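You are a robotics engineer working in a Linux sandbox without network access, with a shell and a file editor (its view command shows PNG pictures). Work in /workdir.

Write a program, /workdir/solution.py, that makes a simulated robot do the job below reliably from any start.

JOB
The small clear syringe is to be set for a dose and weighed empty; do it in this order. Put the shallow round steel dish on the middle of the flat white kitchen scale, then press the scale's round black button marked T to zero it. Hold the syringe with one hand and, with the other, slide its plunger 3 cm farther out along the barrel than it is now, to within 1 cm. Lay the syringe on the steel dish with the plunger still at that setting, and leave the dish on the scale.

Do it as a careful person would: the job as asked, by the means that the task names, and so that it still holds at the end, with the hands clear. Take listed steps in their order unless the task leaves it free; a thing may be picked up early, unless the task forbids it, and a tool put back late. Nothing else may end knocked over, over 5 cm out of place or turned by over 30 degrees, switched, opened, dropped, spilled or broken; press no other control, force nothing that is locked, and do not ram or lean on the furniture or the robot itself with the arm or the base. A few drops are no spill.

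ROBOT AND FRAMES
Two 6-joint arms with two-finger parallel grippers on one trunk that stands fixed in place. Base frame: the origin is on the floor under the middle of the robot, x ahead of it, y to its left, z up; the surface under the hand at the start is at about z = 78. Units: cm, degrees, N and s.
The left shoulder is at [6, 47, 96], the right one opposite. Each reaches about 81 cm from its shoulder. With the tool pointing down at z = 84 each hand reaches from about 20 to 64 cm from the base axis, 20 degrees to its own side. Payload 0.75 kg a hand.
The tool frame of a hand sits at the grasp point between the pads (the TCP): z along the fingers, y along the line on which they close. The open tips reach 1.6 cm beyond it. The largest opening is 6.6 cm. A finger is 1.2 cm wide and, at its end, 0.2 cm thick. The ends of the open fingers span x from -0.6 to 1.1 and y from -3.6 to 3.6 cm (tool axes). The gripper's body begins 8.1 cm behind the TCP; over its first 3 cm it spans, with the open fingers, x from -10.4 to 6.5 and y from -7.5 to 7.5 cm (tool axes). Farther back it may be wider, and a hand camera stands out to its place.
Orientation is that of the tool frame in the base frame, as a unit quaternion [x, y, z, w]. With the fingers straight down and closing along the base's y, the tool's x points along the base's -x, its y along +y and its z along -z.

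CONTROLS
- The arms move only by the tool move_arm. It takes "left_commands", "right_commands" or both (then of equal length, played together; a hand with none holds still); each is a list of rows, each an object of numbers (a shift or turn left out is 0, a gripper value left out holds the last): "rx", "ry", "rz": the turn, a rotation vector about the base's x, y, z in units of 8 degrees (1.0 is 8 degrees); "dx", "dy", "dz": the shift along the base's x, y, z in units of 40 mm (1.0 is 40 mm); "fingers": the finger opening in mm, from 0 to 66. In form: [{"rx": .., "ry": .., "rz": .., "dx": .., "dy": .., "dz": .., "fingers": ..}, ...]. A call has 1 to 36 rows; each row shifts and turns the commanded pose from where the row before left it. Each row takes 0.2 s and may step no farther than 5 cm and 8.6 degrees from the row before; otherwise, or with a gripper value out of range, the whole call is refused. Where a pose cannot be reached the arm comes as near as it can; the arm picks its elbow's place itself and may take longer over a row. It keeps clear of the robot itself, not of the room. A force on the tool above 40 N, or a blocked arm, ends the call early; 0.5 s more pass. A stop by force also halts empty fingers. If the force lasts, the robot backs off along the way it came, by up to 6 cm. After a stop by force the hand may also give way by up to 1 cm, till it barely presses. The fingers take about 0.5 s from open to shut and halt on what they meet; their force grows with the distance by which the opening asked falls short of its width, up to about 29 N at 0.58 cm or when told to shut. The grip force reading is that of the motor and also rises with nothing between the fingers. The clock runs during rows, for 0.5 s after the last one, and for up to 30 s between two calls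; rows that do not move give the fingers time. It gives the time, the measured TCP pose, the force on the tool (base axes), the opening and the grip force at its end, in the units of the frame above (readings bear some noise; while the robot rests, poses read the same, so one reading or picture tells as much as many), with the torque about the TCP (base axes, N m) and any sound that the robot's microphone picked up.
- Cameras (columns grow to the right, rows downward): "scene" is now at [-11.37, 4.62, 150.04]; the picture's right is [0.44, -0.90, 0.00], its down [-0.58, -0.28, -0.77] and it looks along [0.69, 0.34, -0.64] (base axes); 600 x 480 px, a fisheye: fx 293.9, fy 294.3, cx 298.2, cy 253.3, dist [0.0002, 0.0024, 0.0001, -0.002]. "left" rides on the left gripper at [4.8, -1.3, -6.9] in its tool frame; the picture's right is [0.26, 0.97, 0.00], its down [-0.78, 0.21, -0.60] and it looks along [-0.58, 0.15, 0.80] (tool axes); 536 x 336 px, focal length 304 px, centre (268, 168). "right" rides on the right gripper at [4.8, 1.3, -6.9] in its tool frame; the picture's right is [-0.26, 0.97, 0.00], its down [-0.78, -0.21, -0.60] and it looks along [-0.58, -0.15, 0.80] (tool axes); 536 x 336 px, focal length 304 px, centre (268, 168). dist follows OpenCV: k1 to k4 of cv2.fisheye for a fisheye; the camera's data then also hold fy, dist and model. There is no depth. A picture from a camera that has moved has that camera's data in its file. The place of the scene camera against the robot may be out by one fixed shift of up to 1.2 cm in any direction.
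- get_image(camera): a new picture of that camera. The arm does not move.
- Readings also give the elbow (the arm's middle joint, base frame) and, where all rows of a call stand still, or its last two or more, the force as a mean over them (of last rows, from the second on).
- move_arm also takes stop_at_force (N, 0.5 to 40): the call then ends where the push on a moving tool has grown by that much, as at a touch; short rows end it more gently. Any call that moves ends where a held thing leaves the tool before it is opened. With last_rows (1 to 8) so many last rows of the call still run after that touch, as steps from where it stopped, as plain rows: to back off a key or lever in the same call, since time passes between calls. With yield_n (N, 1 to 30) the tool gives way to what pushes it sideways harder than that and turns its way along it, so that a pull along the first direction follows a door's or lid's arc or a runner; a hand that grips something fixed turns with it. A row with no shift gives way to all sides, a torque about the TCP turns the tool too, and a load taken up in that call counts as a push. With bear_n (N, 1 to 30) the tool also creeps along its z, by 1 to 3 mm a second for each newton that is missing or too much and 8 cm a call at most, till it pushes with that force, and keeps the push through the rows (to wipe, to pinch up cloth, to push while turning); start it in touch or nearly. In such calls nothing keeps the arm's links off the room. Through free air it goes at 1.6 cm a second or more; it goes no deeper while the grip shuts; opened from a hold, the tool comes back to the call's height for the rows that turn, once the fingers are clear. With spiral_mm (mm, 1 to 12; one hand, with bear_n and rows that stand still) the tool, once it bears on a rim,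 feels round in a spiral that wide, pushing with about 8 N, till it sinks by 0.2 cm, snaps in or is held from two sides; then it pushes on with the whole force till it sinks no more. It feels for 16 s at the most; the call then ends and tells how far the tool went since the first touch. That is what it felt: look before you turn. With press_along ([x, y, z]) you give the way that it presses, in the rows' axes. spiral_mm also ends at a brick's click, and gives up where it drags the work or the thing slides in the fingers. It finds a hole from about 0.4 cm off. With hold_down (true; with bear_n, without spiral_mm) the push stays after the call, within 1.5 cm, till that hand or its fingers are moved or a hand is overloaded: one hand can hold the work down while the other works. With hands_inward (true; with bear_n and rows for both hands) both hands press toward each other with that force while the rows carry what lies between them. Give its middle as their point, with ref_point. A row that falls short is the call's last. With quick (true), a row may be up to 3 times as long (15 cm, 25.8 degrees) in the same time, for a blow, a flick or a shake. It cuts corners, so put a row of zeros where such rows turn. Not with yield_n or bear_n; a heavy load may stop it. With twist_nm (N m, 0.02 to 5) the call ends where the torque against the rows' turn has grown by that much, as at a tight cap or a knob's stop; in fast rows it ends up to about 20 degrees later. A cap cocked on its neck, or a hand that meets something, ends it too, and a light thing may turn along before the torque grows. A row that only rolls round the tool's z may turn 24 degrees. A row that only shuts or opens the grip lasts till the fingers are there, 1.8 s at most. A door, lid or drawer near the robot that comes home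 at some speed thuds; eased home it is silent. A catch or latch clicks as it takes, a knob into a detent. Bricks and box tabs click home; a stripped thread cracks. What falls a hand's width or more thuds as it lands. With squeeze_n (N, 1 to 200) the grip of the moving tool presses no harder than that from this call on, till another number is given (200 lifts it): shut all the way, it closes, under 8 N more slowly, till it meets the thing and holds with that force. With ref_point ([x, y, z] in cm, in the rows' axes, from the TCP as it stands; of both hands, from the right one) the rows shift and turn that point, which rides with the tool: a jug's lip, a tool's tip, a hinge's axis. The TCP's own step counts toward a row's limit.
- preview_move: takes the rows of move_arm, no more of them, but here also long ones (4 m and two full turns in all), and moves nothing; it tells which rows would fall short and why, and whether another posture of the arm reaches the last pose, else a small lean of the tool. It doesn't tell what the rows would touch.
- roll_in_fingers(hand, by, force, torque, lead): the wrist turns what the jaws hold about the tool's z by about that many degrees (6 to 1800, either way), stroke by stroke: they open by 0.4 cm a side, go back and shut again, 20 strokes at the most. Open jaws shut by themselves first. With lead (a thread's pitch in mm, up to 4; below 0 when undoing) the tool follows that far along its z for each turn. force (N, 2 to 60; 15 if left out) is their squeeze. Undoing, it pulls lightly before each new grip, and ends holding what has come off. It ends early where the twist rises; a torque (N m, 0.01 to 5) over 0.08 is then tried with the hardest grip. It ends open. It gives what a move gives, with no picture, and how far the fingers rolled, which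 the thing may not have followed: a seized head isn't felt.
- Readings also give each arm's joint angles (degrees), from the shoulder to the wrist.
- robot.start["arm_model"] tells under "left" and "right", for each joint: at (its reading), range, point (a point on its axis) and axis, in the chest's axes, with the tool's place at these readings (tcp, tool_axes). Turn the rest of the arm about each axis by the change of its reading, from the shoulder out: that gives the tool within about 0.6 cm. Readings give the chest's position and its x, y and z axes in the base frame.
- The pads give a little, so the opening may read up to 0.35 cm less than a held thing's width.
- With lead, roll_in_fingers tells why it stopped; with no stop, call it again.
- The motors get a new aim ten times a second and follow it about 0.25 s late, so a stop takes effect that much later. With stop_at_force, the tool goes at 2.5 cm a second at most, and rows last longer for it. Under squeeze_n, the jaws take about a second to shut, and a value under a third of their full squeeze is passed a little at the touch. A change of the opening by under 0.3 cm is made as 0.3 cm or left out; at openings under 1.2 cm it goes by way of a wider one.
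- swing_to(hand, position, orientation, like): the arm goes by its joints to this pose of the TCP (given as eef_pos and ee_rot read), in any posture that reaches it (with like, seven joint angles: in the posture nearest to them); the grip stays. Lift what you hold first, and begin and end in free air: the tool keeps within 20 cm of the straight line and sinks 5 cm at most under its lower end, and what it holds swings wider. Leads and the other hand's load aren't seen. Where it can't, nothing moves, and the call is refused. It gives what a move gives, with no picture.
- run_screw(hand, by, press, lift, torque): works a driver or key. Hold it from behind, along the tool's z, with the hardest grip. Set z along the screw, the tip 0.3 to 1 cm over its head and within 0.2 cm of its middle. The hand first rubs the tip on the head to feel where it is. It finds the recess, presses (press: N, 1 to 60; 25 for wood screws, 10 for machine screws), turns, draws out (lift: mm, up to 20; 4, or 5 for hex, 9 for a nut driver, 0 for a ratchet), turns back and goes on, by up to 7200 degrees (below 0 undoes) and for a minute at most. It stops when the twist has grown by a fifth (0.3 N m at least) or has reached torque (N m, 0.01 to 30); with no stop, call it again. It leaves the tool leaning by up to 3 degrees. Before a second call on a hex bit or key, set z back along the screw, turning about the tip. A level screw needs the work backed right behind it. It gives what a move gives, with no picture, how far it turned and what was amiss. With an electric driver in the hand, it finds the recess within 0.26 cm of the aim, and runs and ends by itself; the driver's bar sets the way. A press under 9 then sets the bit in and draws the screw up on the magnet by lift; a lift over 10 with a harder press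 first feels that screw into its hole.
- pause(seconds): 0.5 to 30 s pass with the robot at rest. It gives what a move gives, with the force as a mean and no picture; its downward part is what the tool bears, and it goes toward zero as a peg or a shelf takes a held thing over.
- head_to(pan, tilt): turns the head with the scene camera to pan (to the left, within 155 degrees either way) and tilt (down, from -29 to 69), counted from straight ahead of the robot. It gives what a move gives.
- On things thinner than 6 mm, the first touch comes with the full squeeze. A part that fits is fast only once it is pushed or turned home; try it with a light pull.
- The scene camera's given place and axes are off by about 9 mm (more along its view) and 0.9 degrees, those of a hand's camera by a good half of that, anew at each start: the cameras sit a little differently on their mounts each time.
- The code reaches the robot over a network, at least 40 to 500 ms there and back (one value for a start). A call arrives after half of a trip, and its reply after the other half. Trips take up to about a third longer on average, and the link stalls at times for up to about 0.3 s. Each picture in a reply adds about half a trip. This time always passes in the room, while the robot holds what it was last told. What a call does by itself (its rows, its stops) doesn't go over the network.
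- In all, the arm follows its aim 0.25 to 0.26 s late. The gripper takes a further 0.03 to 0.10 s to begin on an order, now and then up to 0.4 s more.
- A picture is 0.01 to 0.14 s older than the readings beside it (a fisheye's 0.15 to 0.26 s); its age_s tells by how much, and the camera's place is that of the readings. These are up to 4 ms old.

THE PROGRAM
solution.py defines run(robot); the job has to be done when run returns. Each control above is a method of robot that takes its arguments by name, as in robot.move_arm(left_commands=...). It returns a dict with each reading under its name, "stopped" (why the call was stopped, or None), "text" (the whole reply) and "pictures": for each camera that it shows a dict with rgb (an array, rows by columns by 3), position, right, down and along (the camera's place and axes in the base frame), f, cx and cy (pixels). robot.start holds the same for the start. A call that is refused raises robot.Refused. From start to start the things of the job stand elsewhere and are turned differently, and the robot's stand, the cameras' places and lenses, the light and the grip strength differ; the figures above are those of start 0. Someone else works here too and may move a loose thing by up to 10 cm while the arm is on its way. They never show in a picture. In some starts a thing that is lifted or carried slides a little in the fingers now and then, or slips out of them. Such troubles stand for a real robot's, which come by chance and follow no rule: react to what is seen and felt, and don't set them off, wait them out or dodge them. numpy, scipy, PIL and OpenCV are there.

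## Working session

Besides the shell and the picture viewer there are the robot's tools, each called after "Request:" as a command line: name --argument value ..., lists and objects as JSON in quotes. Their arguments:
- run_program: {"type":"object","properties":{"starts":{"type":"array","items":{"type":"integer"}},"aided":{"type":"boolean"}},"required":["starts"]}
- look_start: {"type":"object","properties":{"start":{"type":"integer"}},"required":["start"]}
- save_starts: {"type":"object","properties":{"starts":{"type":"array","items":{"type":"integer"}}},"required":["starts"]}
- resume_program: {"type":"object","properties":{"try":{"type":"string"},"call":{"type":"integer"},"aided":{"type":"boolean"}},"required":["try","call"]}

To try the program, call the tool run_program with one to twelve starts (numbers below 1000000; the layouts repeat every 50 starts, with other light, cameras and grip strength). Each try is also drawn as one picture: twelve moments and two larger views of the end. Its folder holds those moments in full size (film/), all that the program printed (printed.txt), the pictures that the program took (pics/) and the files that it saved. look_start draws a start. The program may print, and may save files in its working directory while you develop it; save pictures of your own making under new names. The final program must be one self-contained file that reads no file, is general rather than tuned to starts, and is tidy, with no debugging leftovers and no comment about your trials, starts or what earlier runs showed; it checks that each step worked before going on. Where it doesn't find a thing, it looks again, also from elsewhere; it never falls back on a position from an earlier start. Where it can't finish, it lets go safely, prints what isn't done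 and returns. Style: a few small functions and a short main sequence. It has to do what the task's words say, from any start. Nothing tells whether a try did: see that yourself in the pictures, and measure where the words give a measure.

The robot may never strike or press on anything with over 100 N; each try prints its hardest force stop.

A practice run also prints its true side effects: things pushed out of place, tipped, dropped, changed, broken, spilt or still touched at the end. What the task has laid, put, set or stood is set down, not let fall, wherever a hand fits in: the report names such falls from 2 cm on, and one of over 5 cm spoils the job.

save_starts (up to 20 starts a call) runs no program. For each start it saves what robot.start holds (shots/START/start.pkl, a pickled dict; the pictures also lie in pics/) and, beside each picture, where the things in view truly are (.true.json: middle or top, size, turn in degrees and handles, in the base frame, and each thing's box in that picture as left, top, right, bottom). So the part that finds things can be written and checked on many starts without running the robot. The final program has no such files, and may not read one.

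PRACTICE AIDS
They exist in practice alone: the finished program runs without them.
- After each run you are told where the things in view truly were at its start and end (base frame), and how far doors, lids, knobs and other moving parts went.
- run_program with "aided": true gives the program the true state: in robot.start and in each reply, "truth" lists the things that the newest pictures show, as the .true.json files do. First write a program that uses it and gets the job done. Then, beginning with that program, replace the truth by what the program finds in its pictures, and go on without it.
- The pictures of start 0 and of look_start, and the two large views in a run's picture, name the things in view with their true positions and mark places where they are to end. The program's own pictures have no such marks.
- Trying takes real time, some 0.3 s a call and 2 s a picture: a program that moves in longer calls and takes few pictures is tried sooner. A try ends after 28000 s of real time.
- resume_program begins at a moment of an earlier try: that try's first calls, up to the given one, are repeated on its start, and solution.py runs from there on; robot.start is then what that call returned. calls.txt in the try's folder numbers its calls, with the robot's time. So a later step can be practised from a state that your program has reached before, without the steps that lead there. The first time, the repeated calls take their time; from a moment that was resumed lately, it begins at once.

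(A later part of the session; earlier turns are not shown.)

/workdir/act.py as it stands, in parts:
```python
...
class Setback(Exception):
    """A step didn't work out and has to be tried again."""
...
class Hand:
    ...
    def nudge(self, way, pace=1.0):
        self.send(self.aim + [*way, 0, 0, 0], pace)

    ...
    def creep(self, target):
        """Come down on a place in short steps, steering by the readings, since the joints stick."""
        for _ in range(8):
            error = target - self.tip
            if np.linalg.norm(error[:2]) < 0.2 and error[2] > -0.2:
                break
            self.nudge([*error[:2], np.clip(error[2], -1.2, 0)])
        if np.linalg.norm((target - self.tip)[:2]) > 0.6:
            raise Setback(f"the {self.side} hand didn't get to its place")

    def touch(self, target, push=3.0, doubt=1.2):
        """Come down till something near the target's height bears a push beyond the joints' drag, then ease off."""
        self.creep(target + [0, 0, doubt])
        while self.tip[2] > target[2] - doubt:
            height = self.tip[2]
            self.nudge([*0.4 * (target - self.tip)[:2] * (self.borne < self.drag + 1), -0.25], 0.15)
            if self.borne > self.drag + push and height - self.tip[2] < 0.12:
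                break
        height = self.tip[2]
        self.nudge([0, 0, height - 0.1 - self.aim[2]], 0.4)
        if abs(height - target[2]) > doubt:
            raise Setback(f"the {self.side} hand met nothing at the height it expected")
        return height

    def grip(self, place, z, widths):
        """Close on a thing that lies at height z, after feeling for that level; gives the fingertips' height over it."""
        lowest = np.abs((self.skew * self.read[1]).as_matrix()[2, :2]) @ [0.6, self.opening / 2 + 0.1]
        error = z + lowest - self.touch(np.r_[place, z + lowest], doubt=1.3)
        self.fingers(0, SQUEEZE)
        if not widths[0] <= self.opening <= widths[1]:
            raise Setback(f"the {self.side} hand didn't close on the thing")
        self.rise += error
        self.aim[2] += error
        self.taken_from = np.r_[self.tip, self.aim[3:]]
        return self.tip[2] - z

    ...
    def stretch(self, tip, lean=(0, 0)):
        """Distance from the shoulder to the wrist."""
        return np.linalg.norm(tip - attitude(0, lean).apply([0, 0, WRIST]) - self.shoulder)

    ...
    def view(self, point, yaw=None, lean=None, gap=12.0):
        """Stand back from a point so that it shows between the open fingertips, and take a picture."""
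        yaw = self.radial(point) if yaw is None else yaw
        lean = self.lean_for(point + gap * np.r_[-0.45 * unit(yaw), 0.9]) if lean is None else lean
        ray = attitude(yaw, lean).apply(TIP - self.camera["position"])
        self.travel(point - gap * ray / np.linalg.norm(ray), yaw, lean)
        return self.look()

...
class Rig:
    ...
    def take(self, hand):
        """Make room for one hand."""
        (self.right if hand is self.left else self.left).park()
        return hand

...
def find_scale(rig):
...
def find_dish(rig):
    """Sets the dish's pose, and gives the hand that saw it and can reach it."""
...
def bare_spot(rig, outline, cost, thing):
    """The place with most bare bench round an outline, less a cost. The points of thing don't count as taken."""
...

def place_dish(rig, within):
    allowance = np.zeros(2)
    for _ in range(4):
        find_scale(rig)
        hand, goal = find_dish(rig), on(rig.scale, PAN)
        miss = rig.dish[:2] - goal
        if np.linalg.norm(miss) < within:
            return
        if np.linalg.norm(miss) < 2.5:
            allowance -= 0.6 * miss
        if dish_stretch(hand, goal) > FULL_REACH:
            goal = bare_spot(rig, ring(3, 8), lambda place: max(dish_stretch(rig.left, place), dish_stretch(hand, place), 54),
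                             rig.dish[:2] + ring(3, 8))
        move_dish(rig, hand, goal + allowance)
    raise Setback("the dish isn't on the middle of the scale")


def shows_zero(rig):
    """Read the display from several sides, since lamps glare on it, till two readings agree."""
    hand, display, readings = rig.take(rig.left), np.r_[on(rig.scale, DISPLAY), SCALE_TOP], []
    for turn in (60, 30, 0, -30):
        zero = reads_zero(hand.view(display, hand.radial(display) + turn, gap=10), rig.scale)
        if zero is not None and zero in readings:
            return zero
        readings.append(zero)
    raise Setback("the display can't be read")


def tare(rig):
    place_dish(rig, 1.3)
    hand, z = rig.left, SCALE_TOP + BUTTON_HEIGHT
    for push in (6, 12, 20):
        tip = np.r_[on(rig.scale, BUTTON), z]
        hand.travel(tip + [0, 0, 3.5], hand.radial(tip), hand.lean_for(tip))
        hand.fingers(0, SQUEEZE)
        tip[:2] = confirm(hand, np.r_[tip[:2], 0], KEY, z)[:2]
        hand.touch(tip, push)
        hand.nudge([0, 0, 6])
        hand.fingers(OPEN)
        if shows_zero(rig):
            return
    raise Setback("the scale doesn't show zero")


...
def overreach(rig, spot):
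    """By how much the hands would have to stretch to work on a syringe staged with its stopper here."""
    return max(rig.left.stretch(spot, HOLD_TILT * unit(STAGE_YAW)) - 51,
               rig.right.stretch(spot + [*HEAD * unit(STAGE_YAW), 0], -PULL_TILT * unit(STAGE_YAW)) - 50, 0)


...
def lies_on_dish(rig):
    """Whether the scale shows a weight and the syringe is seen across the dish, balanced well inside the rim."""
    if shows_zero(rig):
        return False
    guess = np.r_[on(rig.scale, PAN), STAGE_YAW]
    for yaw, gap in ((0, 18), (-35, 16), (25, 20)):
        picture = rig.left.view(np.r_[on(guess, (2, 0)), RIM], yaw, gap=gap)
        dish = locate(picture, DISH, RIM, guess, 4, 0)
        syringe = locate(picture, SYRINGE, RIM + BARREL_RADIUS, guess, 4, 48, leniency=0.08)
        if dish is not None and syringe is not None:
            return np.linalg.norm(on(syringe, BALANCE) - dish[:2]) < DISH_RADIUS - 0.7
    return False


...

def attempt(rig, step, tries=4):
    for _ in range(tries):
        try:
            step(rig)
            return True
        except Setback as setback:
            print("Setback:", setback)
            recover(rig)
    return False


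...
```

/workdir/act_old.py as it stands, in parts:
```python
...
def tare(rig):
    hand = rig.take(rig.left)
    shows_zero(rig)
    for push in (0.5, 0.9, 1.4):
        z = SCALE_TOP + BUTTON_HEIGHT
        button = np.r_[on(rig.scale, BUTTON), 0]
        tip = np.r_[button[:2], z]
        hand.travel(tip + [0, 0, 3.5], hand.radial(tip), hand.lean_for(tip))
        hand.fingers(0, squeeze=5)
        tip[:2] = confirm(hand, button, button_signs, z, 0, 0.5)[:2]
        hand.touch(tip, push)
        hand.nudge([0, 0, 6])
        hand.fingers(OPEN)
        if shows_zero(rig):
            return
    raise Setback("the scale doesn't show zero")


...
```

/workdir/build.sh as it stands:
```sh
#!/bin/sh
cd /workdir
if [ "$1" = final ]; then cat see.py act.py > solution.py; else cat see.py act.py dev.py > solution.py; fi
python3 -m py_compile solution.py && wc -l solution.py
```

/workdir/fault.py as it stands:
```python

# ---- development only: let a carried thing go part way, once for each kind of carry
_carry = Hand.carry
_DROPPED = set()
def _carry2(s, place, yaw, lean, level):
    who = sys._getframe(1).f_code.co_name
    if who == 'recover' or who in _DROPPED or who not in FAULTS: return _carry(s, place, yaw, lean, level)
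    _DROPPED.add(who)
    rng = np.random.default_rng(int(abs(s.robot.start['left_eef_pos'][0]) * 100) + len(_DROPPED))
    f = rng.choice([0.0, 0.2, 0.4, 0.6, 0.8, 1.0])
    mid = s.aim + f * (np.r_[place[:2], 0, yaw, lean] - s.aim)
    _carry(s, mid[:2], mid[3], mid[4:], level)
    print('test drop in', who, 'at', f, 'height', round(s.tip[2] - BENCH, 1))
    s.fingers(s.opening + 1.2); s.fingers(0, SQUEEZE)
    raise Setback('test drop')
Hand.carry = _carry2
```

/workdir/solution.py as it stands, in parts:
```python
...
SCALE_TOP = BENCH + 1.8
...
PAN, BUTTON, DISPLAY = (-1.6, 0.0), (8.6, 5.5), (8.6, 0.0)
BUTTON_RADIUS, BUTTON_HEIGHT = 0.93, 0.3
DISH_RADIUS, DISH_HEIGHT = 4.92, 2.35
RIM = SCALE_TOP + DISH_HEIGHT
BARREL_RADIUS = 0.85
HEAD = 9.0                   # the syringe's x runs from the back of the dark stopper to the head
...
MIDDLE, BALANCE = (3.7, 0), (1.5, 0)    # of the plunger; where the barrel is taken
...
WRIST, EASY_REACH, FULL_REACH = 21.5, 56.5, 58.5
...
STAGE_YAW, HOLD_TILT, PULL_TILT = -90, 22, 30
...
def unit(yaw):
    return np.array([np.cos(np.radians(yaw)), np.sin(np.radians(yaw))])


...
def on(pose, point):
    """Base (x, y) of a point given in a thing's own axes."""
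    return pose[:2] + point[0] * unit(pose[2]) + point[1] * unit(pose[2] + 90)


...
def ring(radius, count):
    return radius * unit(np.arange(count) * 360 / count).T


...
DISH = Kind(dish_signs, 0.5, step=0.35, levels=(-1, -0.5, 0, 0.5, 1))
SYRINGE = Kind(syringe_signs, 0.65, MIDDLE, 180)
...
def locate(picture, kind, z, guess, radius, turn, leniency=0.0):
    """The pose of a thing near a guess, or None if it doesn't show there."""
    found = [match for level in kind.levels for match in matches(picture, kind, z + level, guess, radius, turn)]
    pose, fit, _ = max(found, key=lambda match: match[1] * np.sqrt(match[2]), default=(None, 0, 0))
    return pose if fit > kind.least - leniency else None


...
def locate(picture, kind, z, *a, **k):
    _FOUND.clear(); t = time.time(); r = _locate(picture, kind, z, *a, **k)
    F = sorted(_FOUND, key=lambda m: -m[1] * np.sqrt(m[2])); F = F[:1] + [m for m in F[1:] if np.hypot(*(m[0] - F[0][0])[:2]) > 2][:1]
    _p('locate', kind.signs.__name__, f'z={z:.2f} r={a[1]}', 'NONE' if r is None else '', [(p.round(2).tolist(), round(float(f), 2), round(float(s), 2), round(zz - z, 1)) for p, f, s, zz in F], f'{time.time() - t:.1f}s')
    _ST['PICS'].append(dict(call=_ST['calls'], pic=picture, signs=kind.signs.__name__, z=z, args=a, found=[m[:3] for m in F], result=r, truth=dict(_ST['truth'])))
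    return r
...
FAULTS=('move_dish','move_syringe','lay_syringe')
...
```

```bash
cd /workdir; python3 - <<'E'
s=open('act.py').read()
def rep(a,b):
    global s
    assert s.count(a)==1,a
    s=s.replace(a,b)
rep('''            if np.linalg.norm(error[:2]) < 0.2 and error[2] > -0.2:
                break
            self.nudge([*error[:2], np.clip(error[2], -1.2, 0)])
''','''            if np.linalg.norm(error[:2]) < 0.2 and error[2] > -0.2 or self.borne > self.drag + 10:
                break
            self.nudge([*error[:2], np.clip(error[2], -1.2, 0)])
''')
rep('''    def touch(self, target, push=3.0, doubt=1.2):
        """Come down till something near the target's height bears a push beyond the joints' drag, then ease off."""
        self.creep(target + [0, 0, doubt])
        while self.tip[2] > target[2] - doubt:
''','''    def touch(self, target, push=3.0):
        """Come down till something near the target's height bears a push beyond the joints' drag, then ease off."""
        self.creep(target + [0, 0, 1.3])
        while self.tip[2] > target[2] - 2.5:
''')
rep("if abs(height - target[2]) > doubt:","if not -2.5 < height - target[2] < 1.6:")
rep("self.touch(np.r_[place, z + lowest], doubt=1.3)","self.touch(np.r_[place, z + lowest])")
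a=s.index('def place_dish'); b=s.index('def shows_zero')
s=s[:a]+'''def place_dish(rig, within):
    """See to it that the dish stands on the middle of the scale; tells whether it had to be moved."""
    allowance = np.zeros(2)
    for moves in range(4):
        find_scale(rig)
        hand, goal = find_dish(rig), on(rig.scale, PAN)
        miss = rig.dish[:2] - goal
        if np.linalg.norm(miss) < within:
            return moves > 0
        if np.linalg.norm(miss) < 2.5 and moves > 0:
            allowance -= 0.6 * miss
        if dish_stretch(hand, goal) > FULL_REACH:
            goal = bare_spot(rig, ring(3, 8), lambda place: max(dish_stretch(rig.left, place), dish_stretch(hand, place), 54),
                             rig.dish[:2] + ring(3, 8))
        move_dish(rig, hand, goal + allowance)
    raise Setback("the dish isn't on the middle of the scale")


'''+s[b:]
rep('''        if shows_zero(rig):
            return
    raise''','''        if not place_dish(rig, 2.2) and shows_zero(rig):
            return
    raise''')
rep('''    hand, z = rig.left, SCALE_TOP + BUTTON_HEIGHT
    for push in (6, 12, 20):
        tip = np.r_[on(rig.scale, BUTTON), z]
''','''    z = SCALE_TOP + BUTTON_HEIGHT
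    for push in (6, 10, 16):
        hand, tip = rig.take(rig.left), np.r_[on(rig.scale, BUTTON), z]
''')
rep('''    """By how much the hands would have to stretch to work on a syringe staged with its stopper here."""
    return max(rig.left.stretch(spot, HOLD_TILT * unit(STAGE_YAW)) - 51,
               rig.right.stretch(spot + [*HEAD * unit(STAGE_YAW), 0], -PULL_TILT * unit(STAGE_YAW)) - 50, 0)
''','''    """By how much a syringe staged with its stopper here lies too far for a hand, or too near the trunk."""
    return max(rig.left.stretch(spot, HOLD_TILT * unit(STAGE_YAW)) - 51, 28 - spot[0],
               rig.right.stretch(spot + [*HEAD * unit(STAGE_YAW), 0], -PULL_TILT * unit(STAGE_YAW)) - 50, 0)
''')
rep('''    guess = np.r_[on(rig.scale, PAN), STAGE_YAW]
    for yaw, gap in ((0, 18), (-35, 16), (25, 20)):
        picture = rig.left.view(np.r_[on(guess, (2, 0)), RIM], yaw, gap=gap)
        dish = locate(picture, DISH, RIM, guess, 4, 0)
        syringe = locate(picture, SYRINGE, RIM + BARREL_RADIUS, guess, 4, 48, leniency=0.08)
        if dish is not None and syringe is not None:
            return np.linalg.norm(on(syringe, BALANCE) - dish[:2]) < DISH_RADIUS - 0.7
''','''    hand = find_dish(rig)
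    guess = np.r_[rig.dish[:2], STAGE_YAW]
    for yaw, gap in ((0, 18), (-35, 16), (25, 20)):
        picture = hand.view(np.r_[on(guess, (2, 0)), RIM], yaw, gap=gap)
        syringe = locate(picture, SYRINGE, RIM + BARREL_RADIUS, guess, 4, 48, leniency=0.08)
        if syringe is not None:
            return np.linalg.norm(on(syringe, BALANCE) - guess[:2]) < DISH_RADIUS - 0.5
''')
rep("def attempt(rig, step, tries=4):","def attempt(rig, step, tries=8):")
open('act.py','w').write(s)
E
cat >> fault.py <<'E'
if 'relay' in FAULTS:
    _ds = dish_stretch
    _N = [0]
    _md = move_dish
    def move_dish(rig, hand, goal):
        _md(rig, hand, goal); _N[0] += 1; print('moved dish with', hand.side, 'to', goal)
    def dish_stretch(hand, place):
        return _ds(hand, place) + (20 if hand.side == 'left' and _N[0] == 0 and sys._getframe(1).f_code.co_name == 'find_dish' else 0)
E
./build.sh; (echo "FAULTS=('move_dish','move_syringe','lay_syringe')"; cat fault.py) >> solution.py
```

```text
966 solution.py
```

Request:
run_program --starts '[21,23,26,27,28,29]' --aided true

```text
start 21: the program ran to its end; ended at 677 s after 431 calls; force stops 0; side effects: none; picture: runs/012_start21/film.png
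truly, at the start (base frame, cm): screw dish middle [34.1, -6.4, 79.2], turned -98.0 degrees; kitchen scale pan top [45.0, 10.2, 79.8], turned 180.0 degrees; kitchen scale tare button middle [39.5, 20.6, 79.9], slid to -0.0 (shut 0.0, open 0.2); syringe middle [49.5, -14.8, 78.8], turned 56.0 degrees; syringe plunger middle [51.4, -12.0, 78.9], slid to 1.0 (shut 0.0, open 5.4); kitchen scale middle [45.0, 12.0, 78.9], turned 180.0 degrees; espresso cup middle [63.0, 5.0, 80.8], turned -160.0 degrees; torch switch middle [66.3, -11.5, 81.6], slid to -0.0 (shut 0.0, open 0.6); casing screw middle [60.7, 28.7, 78.2], turned -20.0 degrees; pocket torch middle [67.2, -11.1, 79.7], turned 20.0 degrees; casing screw middle [63.6, 26.9, 78.2], turned -125.0 degrees; blue screwdriver middle [68.7, -25.6, 78.7], turned -172.0 degrees; espresso cup middle [71.0, 10.0, 80.8], turned -90.0 degrees; striped mug middle [58.6, -40.9, 82.5], turned -149.0 degrees; casing screw middle [67.1, 29.2, 78.2], turned -80.0 degrees; pliers middle [60.2, 39.2, 78.8], turned 158.0 degrees
truly, at the end (base frame, cm): screw dish middle [45.1, 10.9, 81.0], turned -64.0 degrees; kitchen scale pan top [45.0, 10.2, 79.8], turned -180.0 degrees; syringe middle [39.5, 2.9, 81.0], turned -93.0 degrees; syringe plunger middle [39.1, -3.4, 79.7], slid to 3.96 (shut 0.0, open 5.4); cup size dial middle [56.8, -52.5, 105.6], turned to 0.0 degrees (shut 0.0, open 120.0); drip grid middle [46.0, -59.9, 81.3], turned 180.0 degrees; striped mug middle [58.6, -40.9, 82.5], turned -149.0 degrees; kitchen scale middle [45.0, 12.0, 78.9], turned -180.0 degrees; casing screw middle [60.7, 28.7, 78.2], turned -20.0 degrees; pliers middle [60.2, 39.2, 78.8], turned 158.0 degrees; drip tray middle [55.2, -61.3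, 80.5], slid to 11.5 (shut 0.0, open 23.0); casing screw middle [63.6, 26.9, 78.2], turned -125.0 degrees; aroma dial middle [56.7, -68.5, 105.3], turned to 0.0 degrees (shut 0.0, open 120.0); flat brush middle [65.8, -32.7, 78.4], turned -170.0 degrees; blue screwdriver middle [68.7, -25.6, 78.7], turned -172.0 degrees; grounds box middle [59.0, -62.4, 83.3], turned 180.0 degrees
truly, parts that move: kitchen scale tare button slides from 0 (shut) to 2 (open) mm: -0 at the start, -0 to 2 on the way, -0 at the end; syringe plunger slides from 0 (shut) to 54 (open) mm: 10 at the start, 10 to 39.6 on the way, 39.6 at the end; torch switch slides from 0 (shut) to 6 (open) mm: -0 at the start, -0 to -0 on the way, -0 at the end; cup size dial turns from 0 (shut) to 120 (open) degrees: 0 at the start, 0 to 0 on the way, 0 at the end; power key slides from 0 (shut) to 2 (open) mm: -0 at the start, -0 to -0 on the way, -0 at the end; coffee key slides from 0 (shut) to 2 (open) mm: -0 at the start, -0 to -0 on the way, -0 at the end; rinse key slides from 0 (shut) to 2 (open) mm: -0 at the start, -0 to -0 on the way, -0 at the end; drip tray slides from 0 (shut) to 230 (open) mm: 115 at the start, 115 to 115 on the way, 115 at the end
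test drop in move_dish at 0.4 height 4.6
Setback: test drop
Setback: the left hand didn't close on the thing
Setback: a thing is no longer where it was seen
test drop in move_syringe at 1.0 height 4.6
Setback: test drop
test drop in lay_syringe at 0.6 height 7.2
Setback: test drop
Setback: the plunger's setting can't be seen
Setback: the plunger's setting can't be seen
Setback: the plunger's setting can't be seen
Setback: the plunger's setting can't be seen
Setback: the plunger's setting can't be seen
Setback: the plunger's setting can't be seen
Not done: plunger set and syringe on the dish
calls 431 pics 105 time 676.8

start 23: the program ran to its end; ended at 520 s after 363 calls; force stops 0; side effects: none; picture: runs/012_start23/film.png
truly, at the start (base frame, cm): screw dish middle [24.4, -13.5, 79.2], turned 21.0 degrees; kitchen scale pan top [40.0, 10.2, 79.8], turned 180.0 degrees; kitchen scale tare button middle [34.5, 20.6, 79.9], slid to -0.0 (shut 0.0, open 0.2); syringe middle [41.6, -22.0, 78.8], turned 163.0 degrees; syringe plunger middle [38.4, -21.0, 78.9], slid to 1.0 (shut 0.0, open 5.4); kitchen scale middle [40.0, 12.0, 78.9], turned 180.0 degrees; espresso cup middle [58.0, 5.0, 80.8], turned -160.0 degrees; torch switch middle [61.3, -11.5, 81.6], slid to -0.0 (shut 0.0, open 0.6); cup size dial middle [51.8, -52.5, 105.6], turned to 0.0 degrees (shut 0.0, open 120.0); striped mug middle [53.6, -40.9, 82.5], turned -149.0 degrees; pocket torch middle [62.2, -11.1, 79.7], turned 20.0 degrees; blue screwdriver middle [63.7, -25.6, 78.7], turned -172.0 degrees; flat brush middle [60.8, -32.7, 78.4], turned -170.0 degrees
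truly, at the end (base frame, cm): screw dish middle [40.0, 10.4, 81.0], turned 46.0 degrees; kitchen scale pan top [40.0, 10.2, 79.8], turned 180.0 degrees; kitchen scale tare button middle [34.5, 20.6, 79.9], slid to -0.0 (shut 0.0, open 0.2); syringe middle [39.6, 12.4, 82.9], turned -85.0 degrees; syringe plunger middle [40.2, 5.9, 82.7], slid to 4.1 (shut 0.0, open 5.4); striped mug middle [53.6, -40.9, 82.5], turned -149.0 degrees; kitchen scale middle [40.0, 12.0, 78.9], turned 180.0 degrees; coffee spout middle [49.2, -60.6, 92.6], slid to 0.0 (shut 0.0, open 1.2); drip grid middle [41.0, -59.9, 81.3], turned 180.0 degrees; pliers middle [55.2, 39.2, 78.8], turned 158.0 degrees; hex key middle [50.5, 56.5, 78.2], turned -65.0 degrees; casing screw middle [58.6, 26.9, 78.2], turned -125.0 degrees; drip tray middle [50.2, -61.2, 80.5], slid to 11.5 (shut 0.0, open 23.0); flat brush middle [60.8, -32.7, 78.4], turned -170.0 degrees; blue screwdriver middle [63.7, -25.6, 78.7], turned -172.0 degrees; flat screwdriver middle [58.0, 49.5, 79.5], turned -163.0 degrees
truly, parts that move: kitchen scale tare button slides from 0 (shut) to 2 (open) mm: -0 at the start, -0 to 2 on the way, -0 at the end; syringe plunger slides from 0 (shut) to 54 (open) mm: 10 at the start, 10 to 41 on the way, 41 at the end; torch switch slides from 0 (shut) to 6 (open) mm: -0 at the start, -0 to -0 on the way, -0 at the end; cup size dial turns from 0 (shut) to 120 (open) degrees: 0 at the start, 0 to 0 on the way, 0 at the end; power key slides from 0 (shut) to 2 (open) mm: -0 at the start, -0 to -0 on the way, -0 at the end; coffee spout slides from 0 (shut) to 12 (open) mm: 0 at the start, 0 to 0 on the way, 0 at the end; coffee key slides from 0 (shut) to 2 (open) mm: -0 at the start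, -0 to -0 on the way, -0 at the end; drip tray slides from 0 (shut) to 230 (open) mm: 115 at the start, 115 to 115 on the way, 115 at the end
test drop in move_dish at 0.8 height 5.8
Setback: test drop
test drop in move_syringe at 1.0 height 4.8
Setback: test drop
test drop in lay_syringe at 0.2 height 7.0
Setback: test drop
Done.
calls 363 pics 55 time 519.6

start 26: the program ran to its end; ended at 590 s after 370 calls; force stops 0; side effects: none; picture: runs/012_start26/film.png
truly, at the start (base frame, cm): screw dish middle [24.4, -7.5, 79.2], turned 14.0 degrees; kitchen scale pan top [40.0, 10.2, 79.8], turned 180.0 degrees; kitchen scale tare button middle [34.5, 20.6, 79.9], slid to -0.0 (shut 0.0, open 0.2); syringe middle [37.9, -12.7, 78.8], turned 62.0 degrees; syringe plunger middle [39.5, -9.7, 78.9], slid to 1.0 (shut 0.0, open 5.4); kitchen scale middle [40.0, 12.0, 78.9], turned 180.0 degrees; casing screw middle [55.7, 28.7, 78.2], turned -20.0 degrees; casing screw middle [58.6, 26.9, 78.2], turned -125.0 degrees; espresso cup middle [58.0, 5.0, 80.8], turned -160.0 degrees; torch switch middle [61.3, -11.5, 81.6], slid to -0.0 (shut 0.0, open 0.6); casing screw middle [62.1, 29.2, 78.2], turned -80.0 degrees; pliers middle [55.2, 39.2, 78.8], turned 158.0 degrees; pocket torch middle [62.2, -11.1, 79.7], turned 20.0 degrees; espresso cup middle [66.0, 10.0, 80.8], turned -90.0 degrees; casing screw middle [64.3, 27.7, 78.2], turned -160.0 degrees; blue screwdriver middle [63.7, -25.6, 78.7], turned -172.0 degrees
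truly, at the end (base frame, cm): screw dish middle [39.9, 10.8, 81.0], turned 44.0 degrees; kitchen scale pan top [40.0, 10.2, 79.8], turned 180.0 degrees; kitchen scale tare button middle [34.5, 20.6, 79.9], slid to -0.0 (shut 0.0, open 0.2); syringe middle [40.1, 11.9, 82.8], turned -94.0 degrees; syringe plunger middle [39.7, 5.3, 82.6], slid to 4.16 (shut 0.0, open 5.4); striped mug middle [53.6, -40.9, 82.5], turned -149.0 degrees; kitchen scale middle [40.0, 12.0, 78.9], turned 180.0 degrees; coffee spout middle [49.2, -60.6, 92.6], slid to 0.0 (shut 0.0, open 1.2); drip grid middle [41.0, -59.9, 81.3], turned 180.0 degrees; pliers middle [55.2, 39.2, 78.8], turned 158.0 degrees; hex key middle [50.5, 56.5, 78.2], turned -65.0 degrees; casing screw middle [58.6, 26.9, 78.2], turned -125.0 degrees; drip tray middle [50.2, -61.2, 80.5], slid to 11.5 (shut 0.0, open 23.0); flat brush middle [60.8, -32.7, 78.4], turned -170.0 degrees; blue screwdriver middle [63.7, -25.6, 78.7], turned -172.0 degrees; flat screwdriver middle [58.0, 49.5, 79.5], turned -163.0 degrees
truly, parts that move: kitchen scale tare button slides from 0 (shut) to 2 (open) mm: -0 at the start, -0 to 2 on the way, -0 at the end; syringe plunger slides from 0 (shut) to 54 (open) mm: 10 at the start, 9.8 to 41.6 on the way, 41.6 at the end; torch switch slides from 0 (shut) to 6 (open) mm: -0 at the start, -0 to -0 on the way, -0 at the end; cup size dial turns from 0 (shut) to 120 (open) degrees: 0 at the start, 0 to 0 on the way, 0 at the end; drip tray slides from 0 (shut) to 230 (open) mm: 115 at the start, 115 to 115 on the way, 115 at the end; aroma dial turns from 0 (shut) to 120 (open) degrees: 0 at the start, 0 to 0 on the way, 0 at the end; coffee spout slides from 0 (shut) to 12 (open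) mm: 0 at the start, 0 to 0 on the way, 0 at the end
test drop in move_dish at 0.6 height 4.8
Setback: test drop
Setback: the left hand didn't close on the thing
Setback: the left hand didn't close on the thing
test drop in move_syringe at 0.4 height 4.1
Setback: test drop
test drop in lay_syringe at 1.0 height 7.6
Setback: test drop
Done.
calls 370 pics 56 time 590.0

start 27: the program ran to its end; ended at 790 s after 571 calls; force stops 0; side effects: none; picture: runs/012_start27/film.png
truly, at the start (base frame, cm): screw dish middle [33.2, -3.4, 79.2], turned -14.0 degrees; kitchen scale pan top [45.0, 15.2, 79.8], turned 180.0 degrees; kitchen scale tare button middle [39.5, 25.6, 79.9], slid to -0.0 (shut 0.0, open 0.2); syringe middle [39.7, -16.1, 78.8], turned 9.0 degrees; syringe plunger middle [43.1, -15.6, 78.9], slid to 1.0 (shut 0.0, open 5.4); kitchen scale middle [45.0, 17.0, 78.9], turned 180.0 degrees; espresso cup middle [63.0, 10.0, 80.8], turned -160.0 degrees; casing screw middle [60.7, 33.7, 78.2], turned -20.0 degrees; casing screw middle [63.6, 31.9, 78.2], turned -125.0 degrees; torch switch middle [66.3, -6.4, 81.6], slid to -0.0 (shut 0.0, open 0.6); espresso cup middle [71.0, 15.0, 80.8], turned -90.0 degrees; pocket torch middle [67.2, -6.1, 79.7], turned 20.0 degrees
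truly, at the end (base frame, cm): screw dish middle [45.0, 16.2, 81.0], turned 28.0 degrees; kitchen scale pan top [45.1, 15.2, 79.8], turned -179.0 degrees; syringe middle [39.8, 6.9, 80.8], turned -90.0 degrees; syringe plunger middle [39.8, 0.6, 79.6], slid to 4.03 (shut 0.0, open 5.4); cup size dial middle [56.8, -47.4, 105.6], turned to 0.0 degrees (shut 0.0, open 120.0); kitchen scale middle [45.0, 17.0, 78.9], turned -179.0 degrees; drip grid middle [46.0, -54.9, 81.3], turned -180.0 degrees; coffee spout middle [54.2, -55.6, 92.6], slid to 0.0 (shut 0.0, open 1.2); striped mug middle [58.6, -35.9, 82.5], turned -149.0 degrees; drip tray middle [55.3, -56.2, 80.5], slid to 11.5 (shut 0.0, open 23.0); pliers middle [60.2, 44.2, 78.8], turned 158.0 degrees; grounds box middle [59.0, -57.4, 83.3], turned -180.0 degrees; flat brush middle [65.9, -27.6, 78.4], turned -170.0 degrees; blue screwdriver middle [68.8, -20.6, 78.7], turned -172.0 degrees
truly, parts that move: kitchen scale tare button slides from 0 (shut) to 2 (open) mm: -0 at the start, -0 to 2 on the way, -0 at the end; syringe plunger slides from 0 (shut) to 54 (open) mm: 10 at the start, 10 to 40.3 on the way, 40.3 at the end; torch switch slides from 0 (shut) to 6 (open) mm: -0 at the start, -0 to -0 on the way, -0 at the end; cup size dial turns from 0 (shut) to 120 (open) degrees: 0 at the start, 0 to 0 on the way, 0 at the end; drip tray slides from 0 (shut) to 230 (open) mm: 115 at the start, 115 to 115 on the way, 115 at the end; aroma dial turns from 0 (shut) to 120 (open) degrees: 0 at the start, 0 to 0 on the way, 0 at the end; coffee spout slides from 0 (shut) to 12 (open) mm: 0 at the start, 0 to 0 on the way, 0 at the end
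test drop in move_dish at 0.6 height 4.7
Setback: test drop
test drop in move_syringe at 0.6 height 5.1
Setback: test drop
test drop in lay_syringe at 0.6 height 7.3
Setback: test drop
Setback: the left hand met nothing at the height it expected
Setback: the left hand met nothing at the height it expected
Setback: the plunger's setting can't be seen
Setback: the plunger's setting can't be seen
Setback: the left hand met nothing at the height it expected
Setback: the left hand met nothing at the height it expected
Not done: plunger set and syringe on the dish
calls 571 pics 123 time 789.5

start 28: the program ran to its end; ended at 486 s after 360 calls; force stops 0; side effects: none; picture: runs/012_start28/film.png
truly, at the start (base frame, cm): screw dish middle [40.8, -7.6, 79.2], turned -7.0 degrees; kitchen scale pan top [45.0, 10.2, 79.8], turned 180.0 degrees; kitchen scale tare button middle [39.5, 20.6, 79.9], slid to -0.0 (shut 0.0, open 0.2); syringe middle [50.7, -8.7, 78.8], turned -83.0 degrees; syringe plunger middle [51.1, -12.0, 78.9], slid to 1.0 (shut 0.0, open 5.4); kitchen scale middle [45.0, 12.0, 78.9], turned 180.0 degrees; espresso cup middle [63.0, 5.0, 80.8], turned -160.0 degrees; torch switch middle [66.3, -11.5, 81.6], slid to -0.0 (shut 0.0, open 0.6); striped mug middle [58.6, -40.9, 82.5], turned -149.0 degrees; pocket torch middle [67.2, -11.1, 79.7], turned 20.0 degrees; blue screwdriver middle [68.7, -25.6, 78.7], turned -172.0 degrees; cup size dial middle [56.8, -52.5, 105.6], turned to 0.0 degrees (shut 0.0, open 120.0); flat brush middle [65.8, -32.7, 78.4], turned -170.0 degrees; casing screw middle [60.7, 28.7, 78.2], turned -20.0 degrees; casing screw middle [63.6, 26.9, 78.2], turned -125.0 degrees; espresso cup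 middle [71.0, 10.0, 80.8], turned -90.0 degrees
truly, at the end (base frame, cm): screw dish middle [45.1, 10.7, 81.0], turned 21.0 degrees; kitchen scale pan top [45.0, 10.2, 79.8], turned 180.0 degrees; kitchen scale tare button middle [39.5, 20.6, 79.9], slid to -0.0 (shut 0.0, open 0.2); syringe middle [44.9, 11.8, 82.8], turned -90.0 degrees; syringe plunger middle [44.9, 5.4, 82.6], slid to 4.0 (shut 0.0, open 5.4); cup size dial middle [56.8, -52.5, 105.6], turned to 0.0 degrees (shut 0.0, open 120.0); kitchen scale middle [45.0, 12.0, 78.9], turned 180.0 degrees; drip grid middle [46.0, -59.9, 81.3], turned 180.0 degrees; striped mug middle [58.6, -40.9, 82.5], turned -149.0 degrees; casing screw middle [60.7, 28.7, 78.2], turned -20.0 degrees; pliers middle [60.2, 39.2, 78.8], turned 158.0 degrees; casing screw middle [63.6, 26.9, 78.2], turned -125.0 degrees; drip tray middle [55.2, -61.3, 80.5], slid to 11.5 (shut 0.0, open 23.0); flat brush middle [65.8, -32.7, 78.4], turned -170.0 degrees; blue screwdriver middle [68.7, -25.6, 78.7], turned -172.0 degrees; aroma dial middle [56.7, -68.5, 105.3], turned to 0.0 degrees (shut 0.0, open 120.0)
truly, parts that move: kitchen scale tare button slides from 0 (shut) to 2 (open) mm: -0 at the start, -0 to 2 on the way, -0 at the end; syringe plunger slides from 0 (shut) to 54 (open) mm: 10 at the start, 9.9 to 40 on the way, 40 at the end; torch switch slides from 0 (shut) to 6 (open) mm: -0 at the start, -0 to -0 on the way, -0 at the end; cup size dial turns from 0 (shut) to 120 (open) degrees: 0 at the start, 0 to 0 on the way, 0 at the end; drip tray slides from 0 (shut) to 230 (open) mm: 115 at the start, 115 to 115 on the way, 115 at the end; aroma dial turns from 0 (shut) to 120 (open) degrees: 0 at the start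, 0 to 0 on the way, 0 at the end
Setback: a thing is no longer where it was seen
test drop in move_dish at 0.0 height 4.2
Setback: test drop
test drop in move_syringe at 0.2 height 4.3
Setback: test drop
test drop in lay_syringe at 1.0 height 7.3
Setback: test drop
Done.
calls 360 pics 51 time 486.3

start 29: the program ran to its end; ended at 817 s after 516 calls; force stops 0; side effects: none; picture: runs/012_start29/film.png
truly, at the start (base frame, cm): screw dish middle [32.5, -10.9, 79.2], turned 65.0 degrees; kitchen scale pan top [45.0, 10.2, 79.8], turned 180.0 degrees; kitchen scale tare button middle [39.5, 20.6, 79.9], slid to -0.0 (shut 0.0, open 0.2); syringe middle [48.4, -11.7, 78.8], turned -98.0 degrees; syringe plunger middle [47.9, -15.1, 78.9], slid to 1.0 (shut 0.0, open 5.4); kitchen scale middle [45.0, 12.0, 78.9], turned 180.0 degrees; espresso cup middle [63.0, 5.0, 80.8], turned -160.0 degrees; casing screw middle [60.7, 28.7, 78.2], turned -20.0 degrees; casing screw middle [63.6, 26.9, 78.2], turned -125.0 degrees; espresso cup middle [71.0, 10.0, 80.8], turned -90.0 degrees
truly, at the end (base frame, cm): screw dish middle [44.7, 11.6, 81.0], turned 90.0 degrees; kitchen scale pan top [44.4, 9.9, 79.8], turned 177.0 degrees; syringe middle [39.4, 5.2, 80.6], turned -91.0 degrees; syringe plunger middle [39.3, -1.2, 80.6], slid to 3.94 (shut 0.0, open 5.4); cup size dial middle [56.8, -52.5, 105.6], turned to 0.0 degrees (shut 0.0, open 120.0); drip grid middle [46.0, -59.9, 81.3], turned 180.0 degrees; kitchen scale middle [44.5, 11.7, 78.9], turned 177.0 degrees; striped mug middle [58.6, -40.9, 82.5], turned -149.0 degrees; pliers middle [60.2, 39.2, 78.8], turned 158.0 degrees; drip tray middle [55.2, -61.3, 80.5],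 slid to 11.5 (shut 0.0, open 23.0); flat brush middle [65.8, -32.7, 78.4], turned -170.0 degrees; blue screwdriver middle [68.7, -25.6, 78.7], turned -172.0 degrees; grounds box middle [59.0, -62.4, 83.3], turned 180.0 degrees; flat screwdriver middle [63.0, 49.5, 79.5], turned -163.0 degrees
truly, parts that move: kitchen scale tare button slides from 0 (shut) to 2 (open) mm: -0 at the start, -0 to 2 on the way, -0 at the end; syringe plunger slides from 0 (shut) to 54 (open) mm: 10 at the start, 9.6 to 39.4 on the way, 39.4 at the end; torch switch slides from 0 (shut) to 6 (open) mm: -0 at the start, -0 to -0 on the way, -0 at the end; cup size dial turns from 0 (shut) to 120 (open) degrees: 0 at the start, 0 to 0 on the way, 0 at the end; drip tray slides from 0 (shut) to 230 (open) mm: 115 at the start, 115 to 115 on the way, 115 at the end; aroma dial turns from 0 (shut) to 120 (open) degrees: 0 at the start, 0 to 0 on the way, 0 at the end
test drop in move_dish at 0.4 height 4.9
Setback: test drop
test drop in move_syringe at 0.6 height 4.3
Setback: test drop
test drop in lay_syringe at 0.6 height 7.1
Setback: test drop
Setback: the left hand met nothing at the height it expected
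Setback: the left hand met nothing at the height it expected
Setback: the left hand met nothing at the height it expected
Setback: the left hand met nothing at the height it expected
Setback: the left hand met nothing at the height it expected
Setback: the left hand met nothing at the height it expected
Not done: plunger set and syringe on the dish
calls 516 pics 105 time 816.9
```

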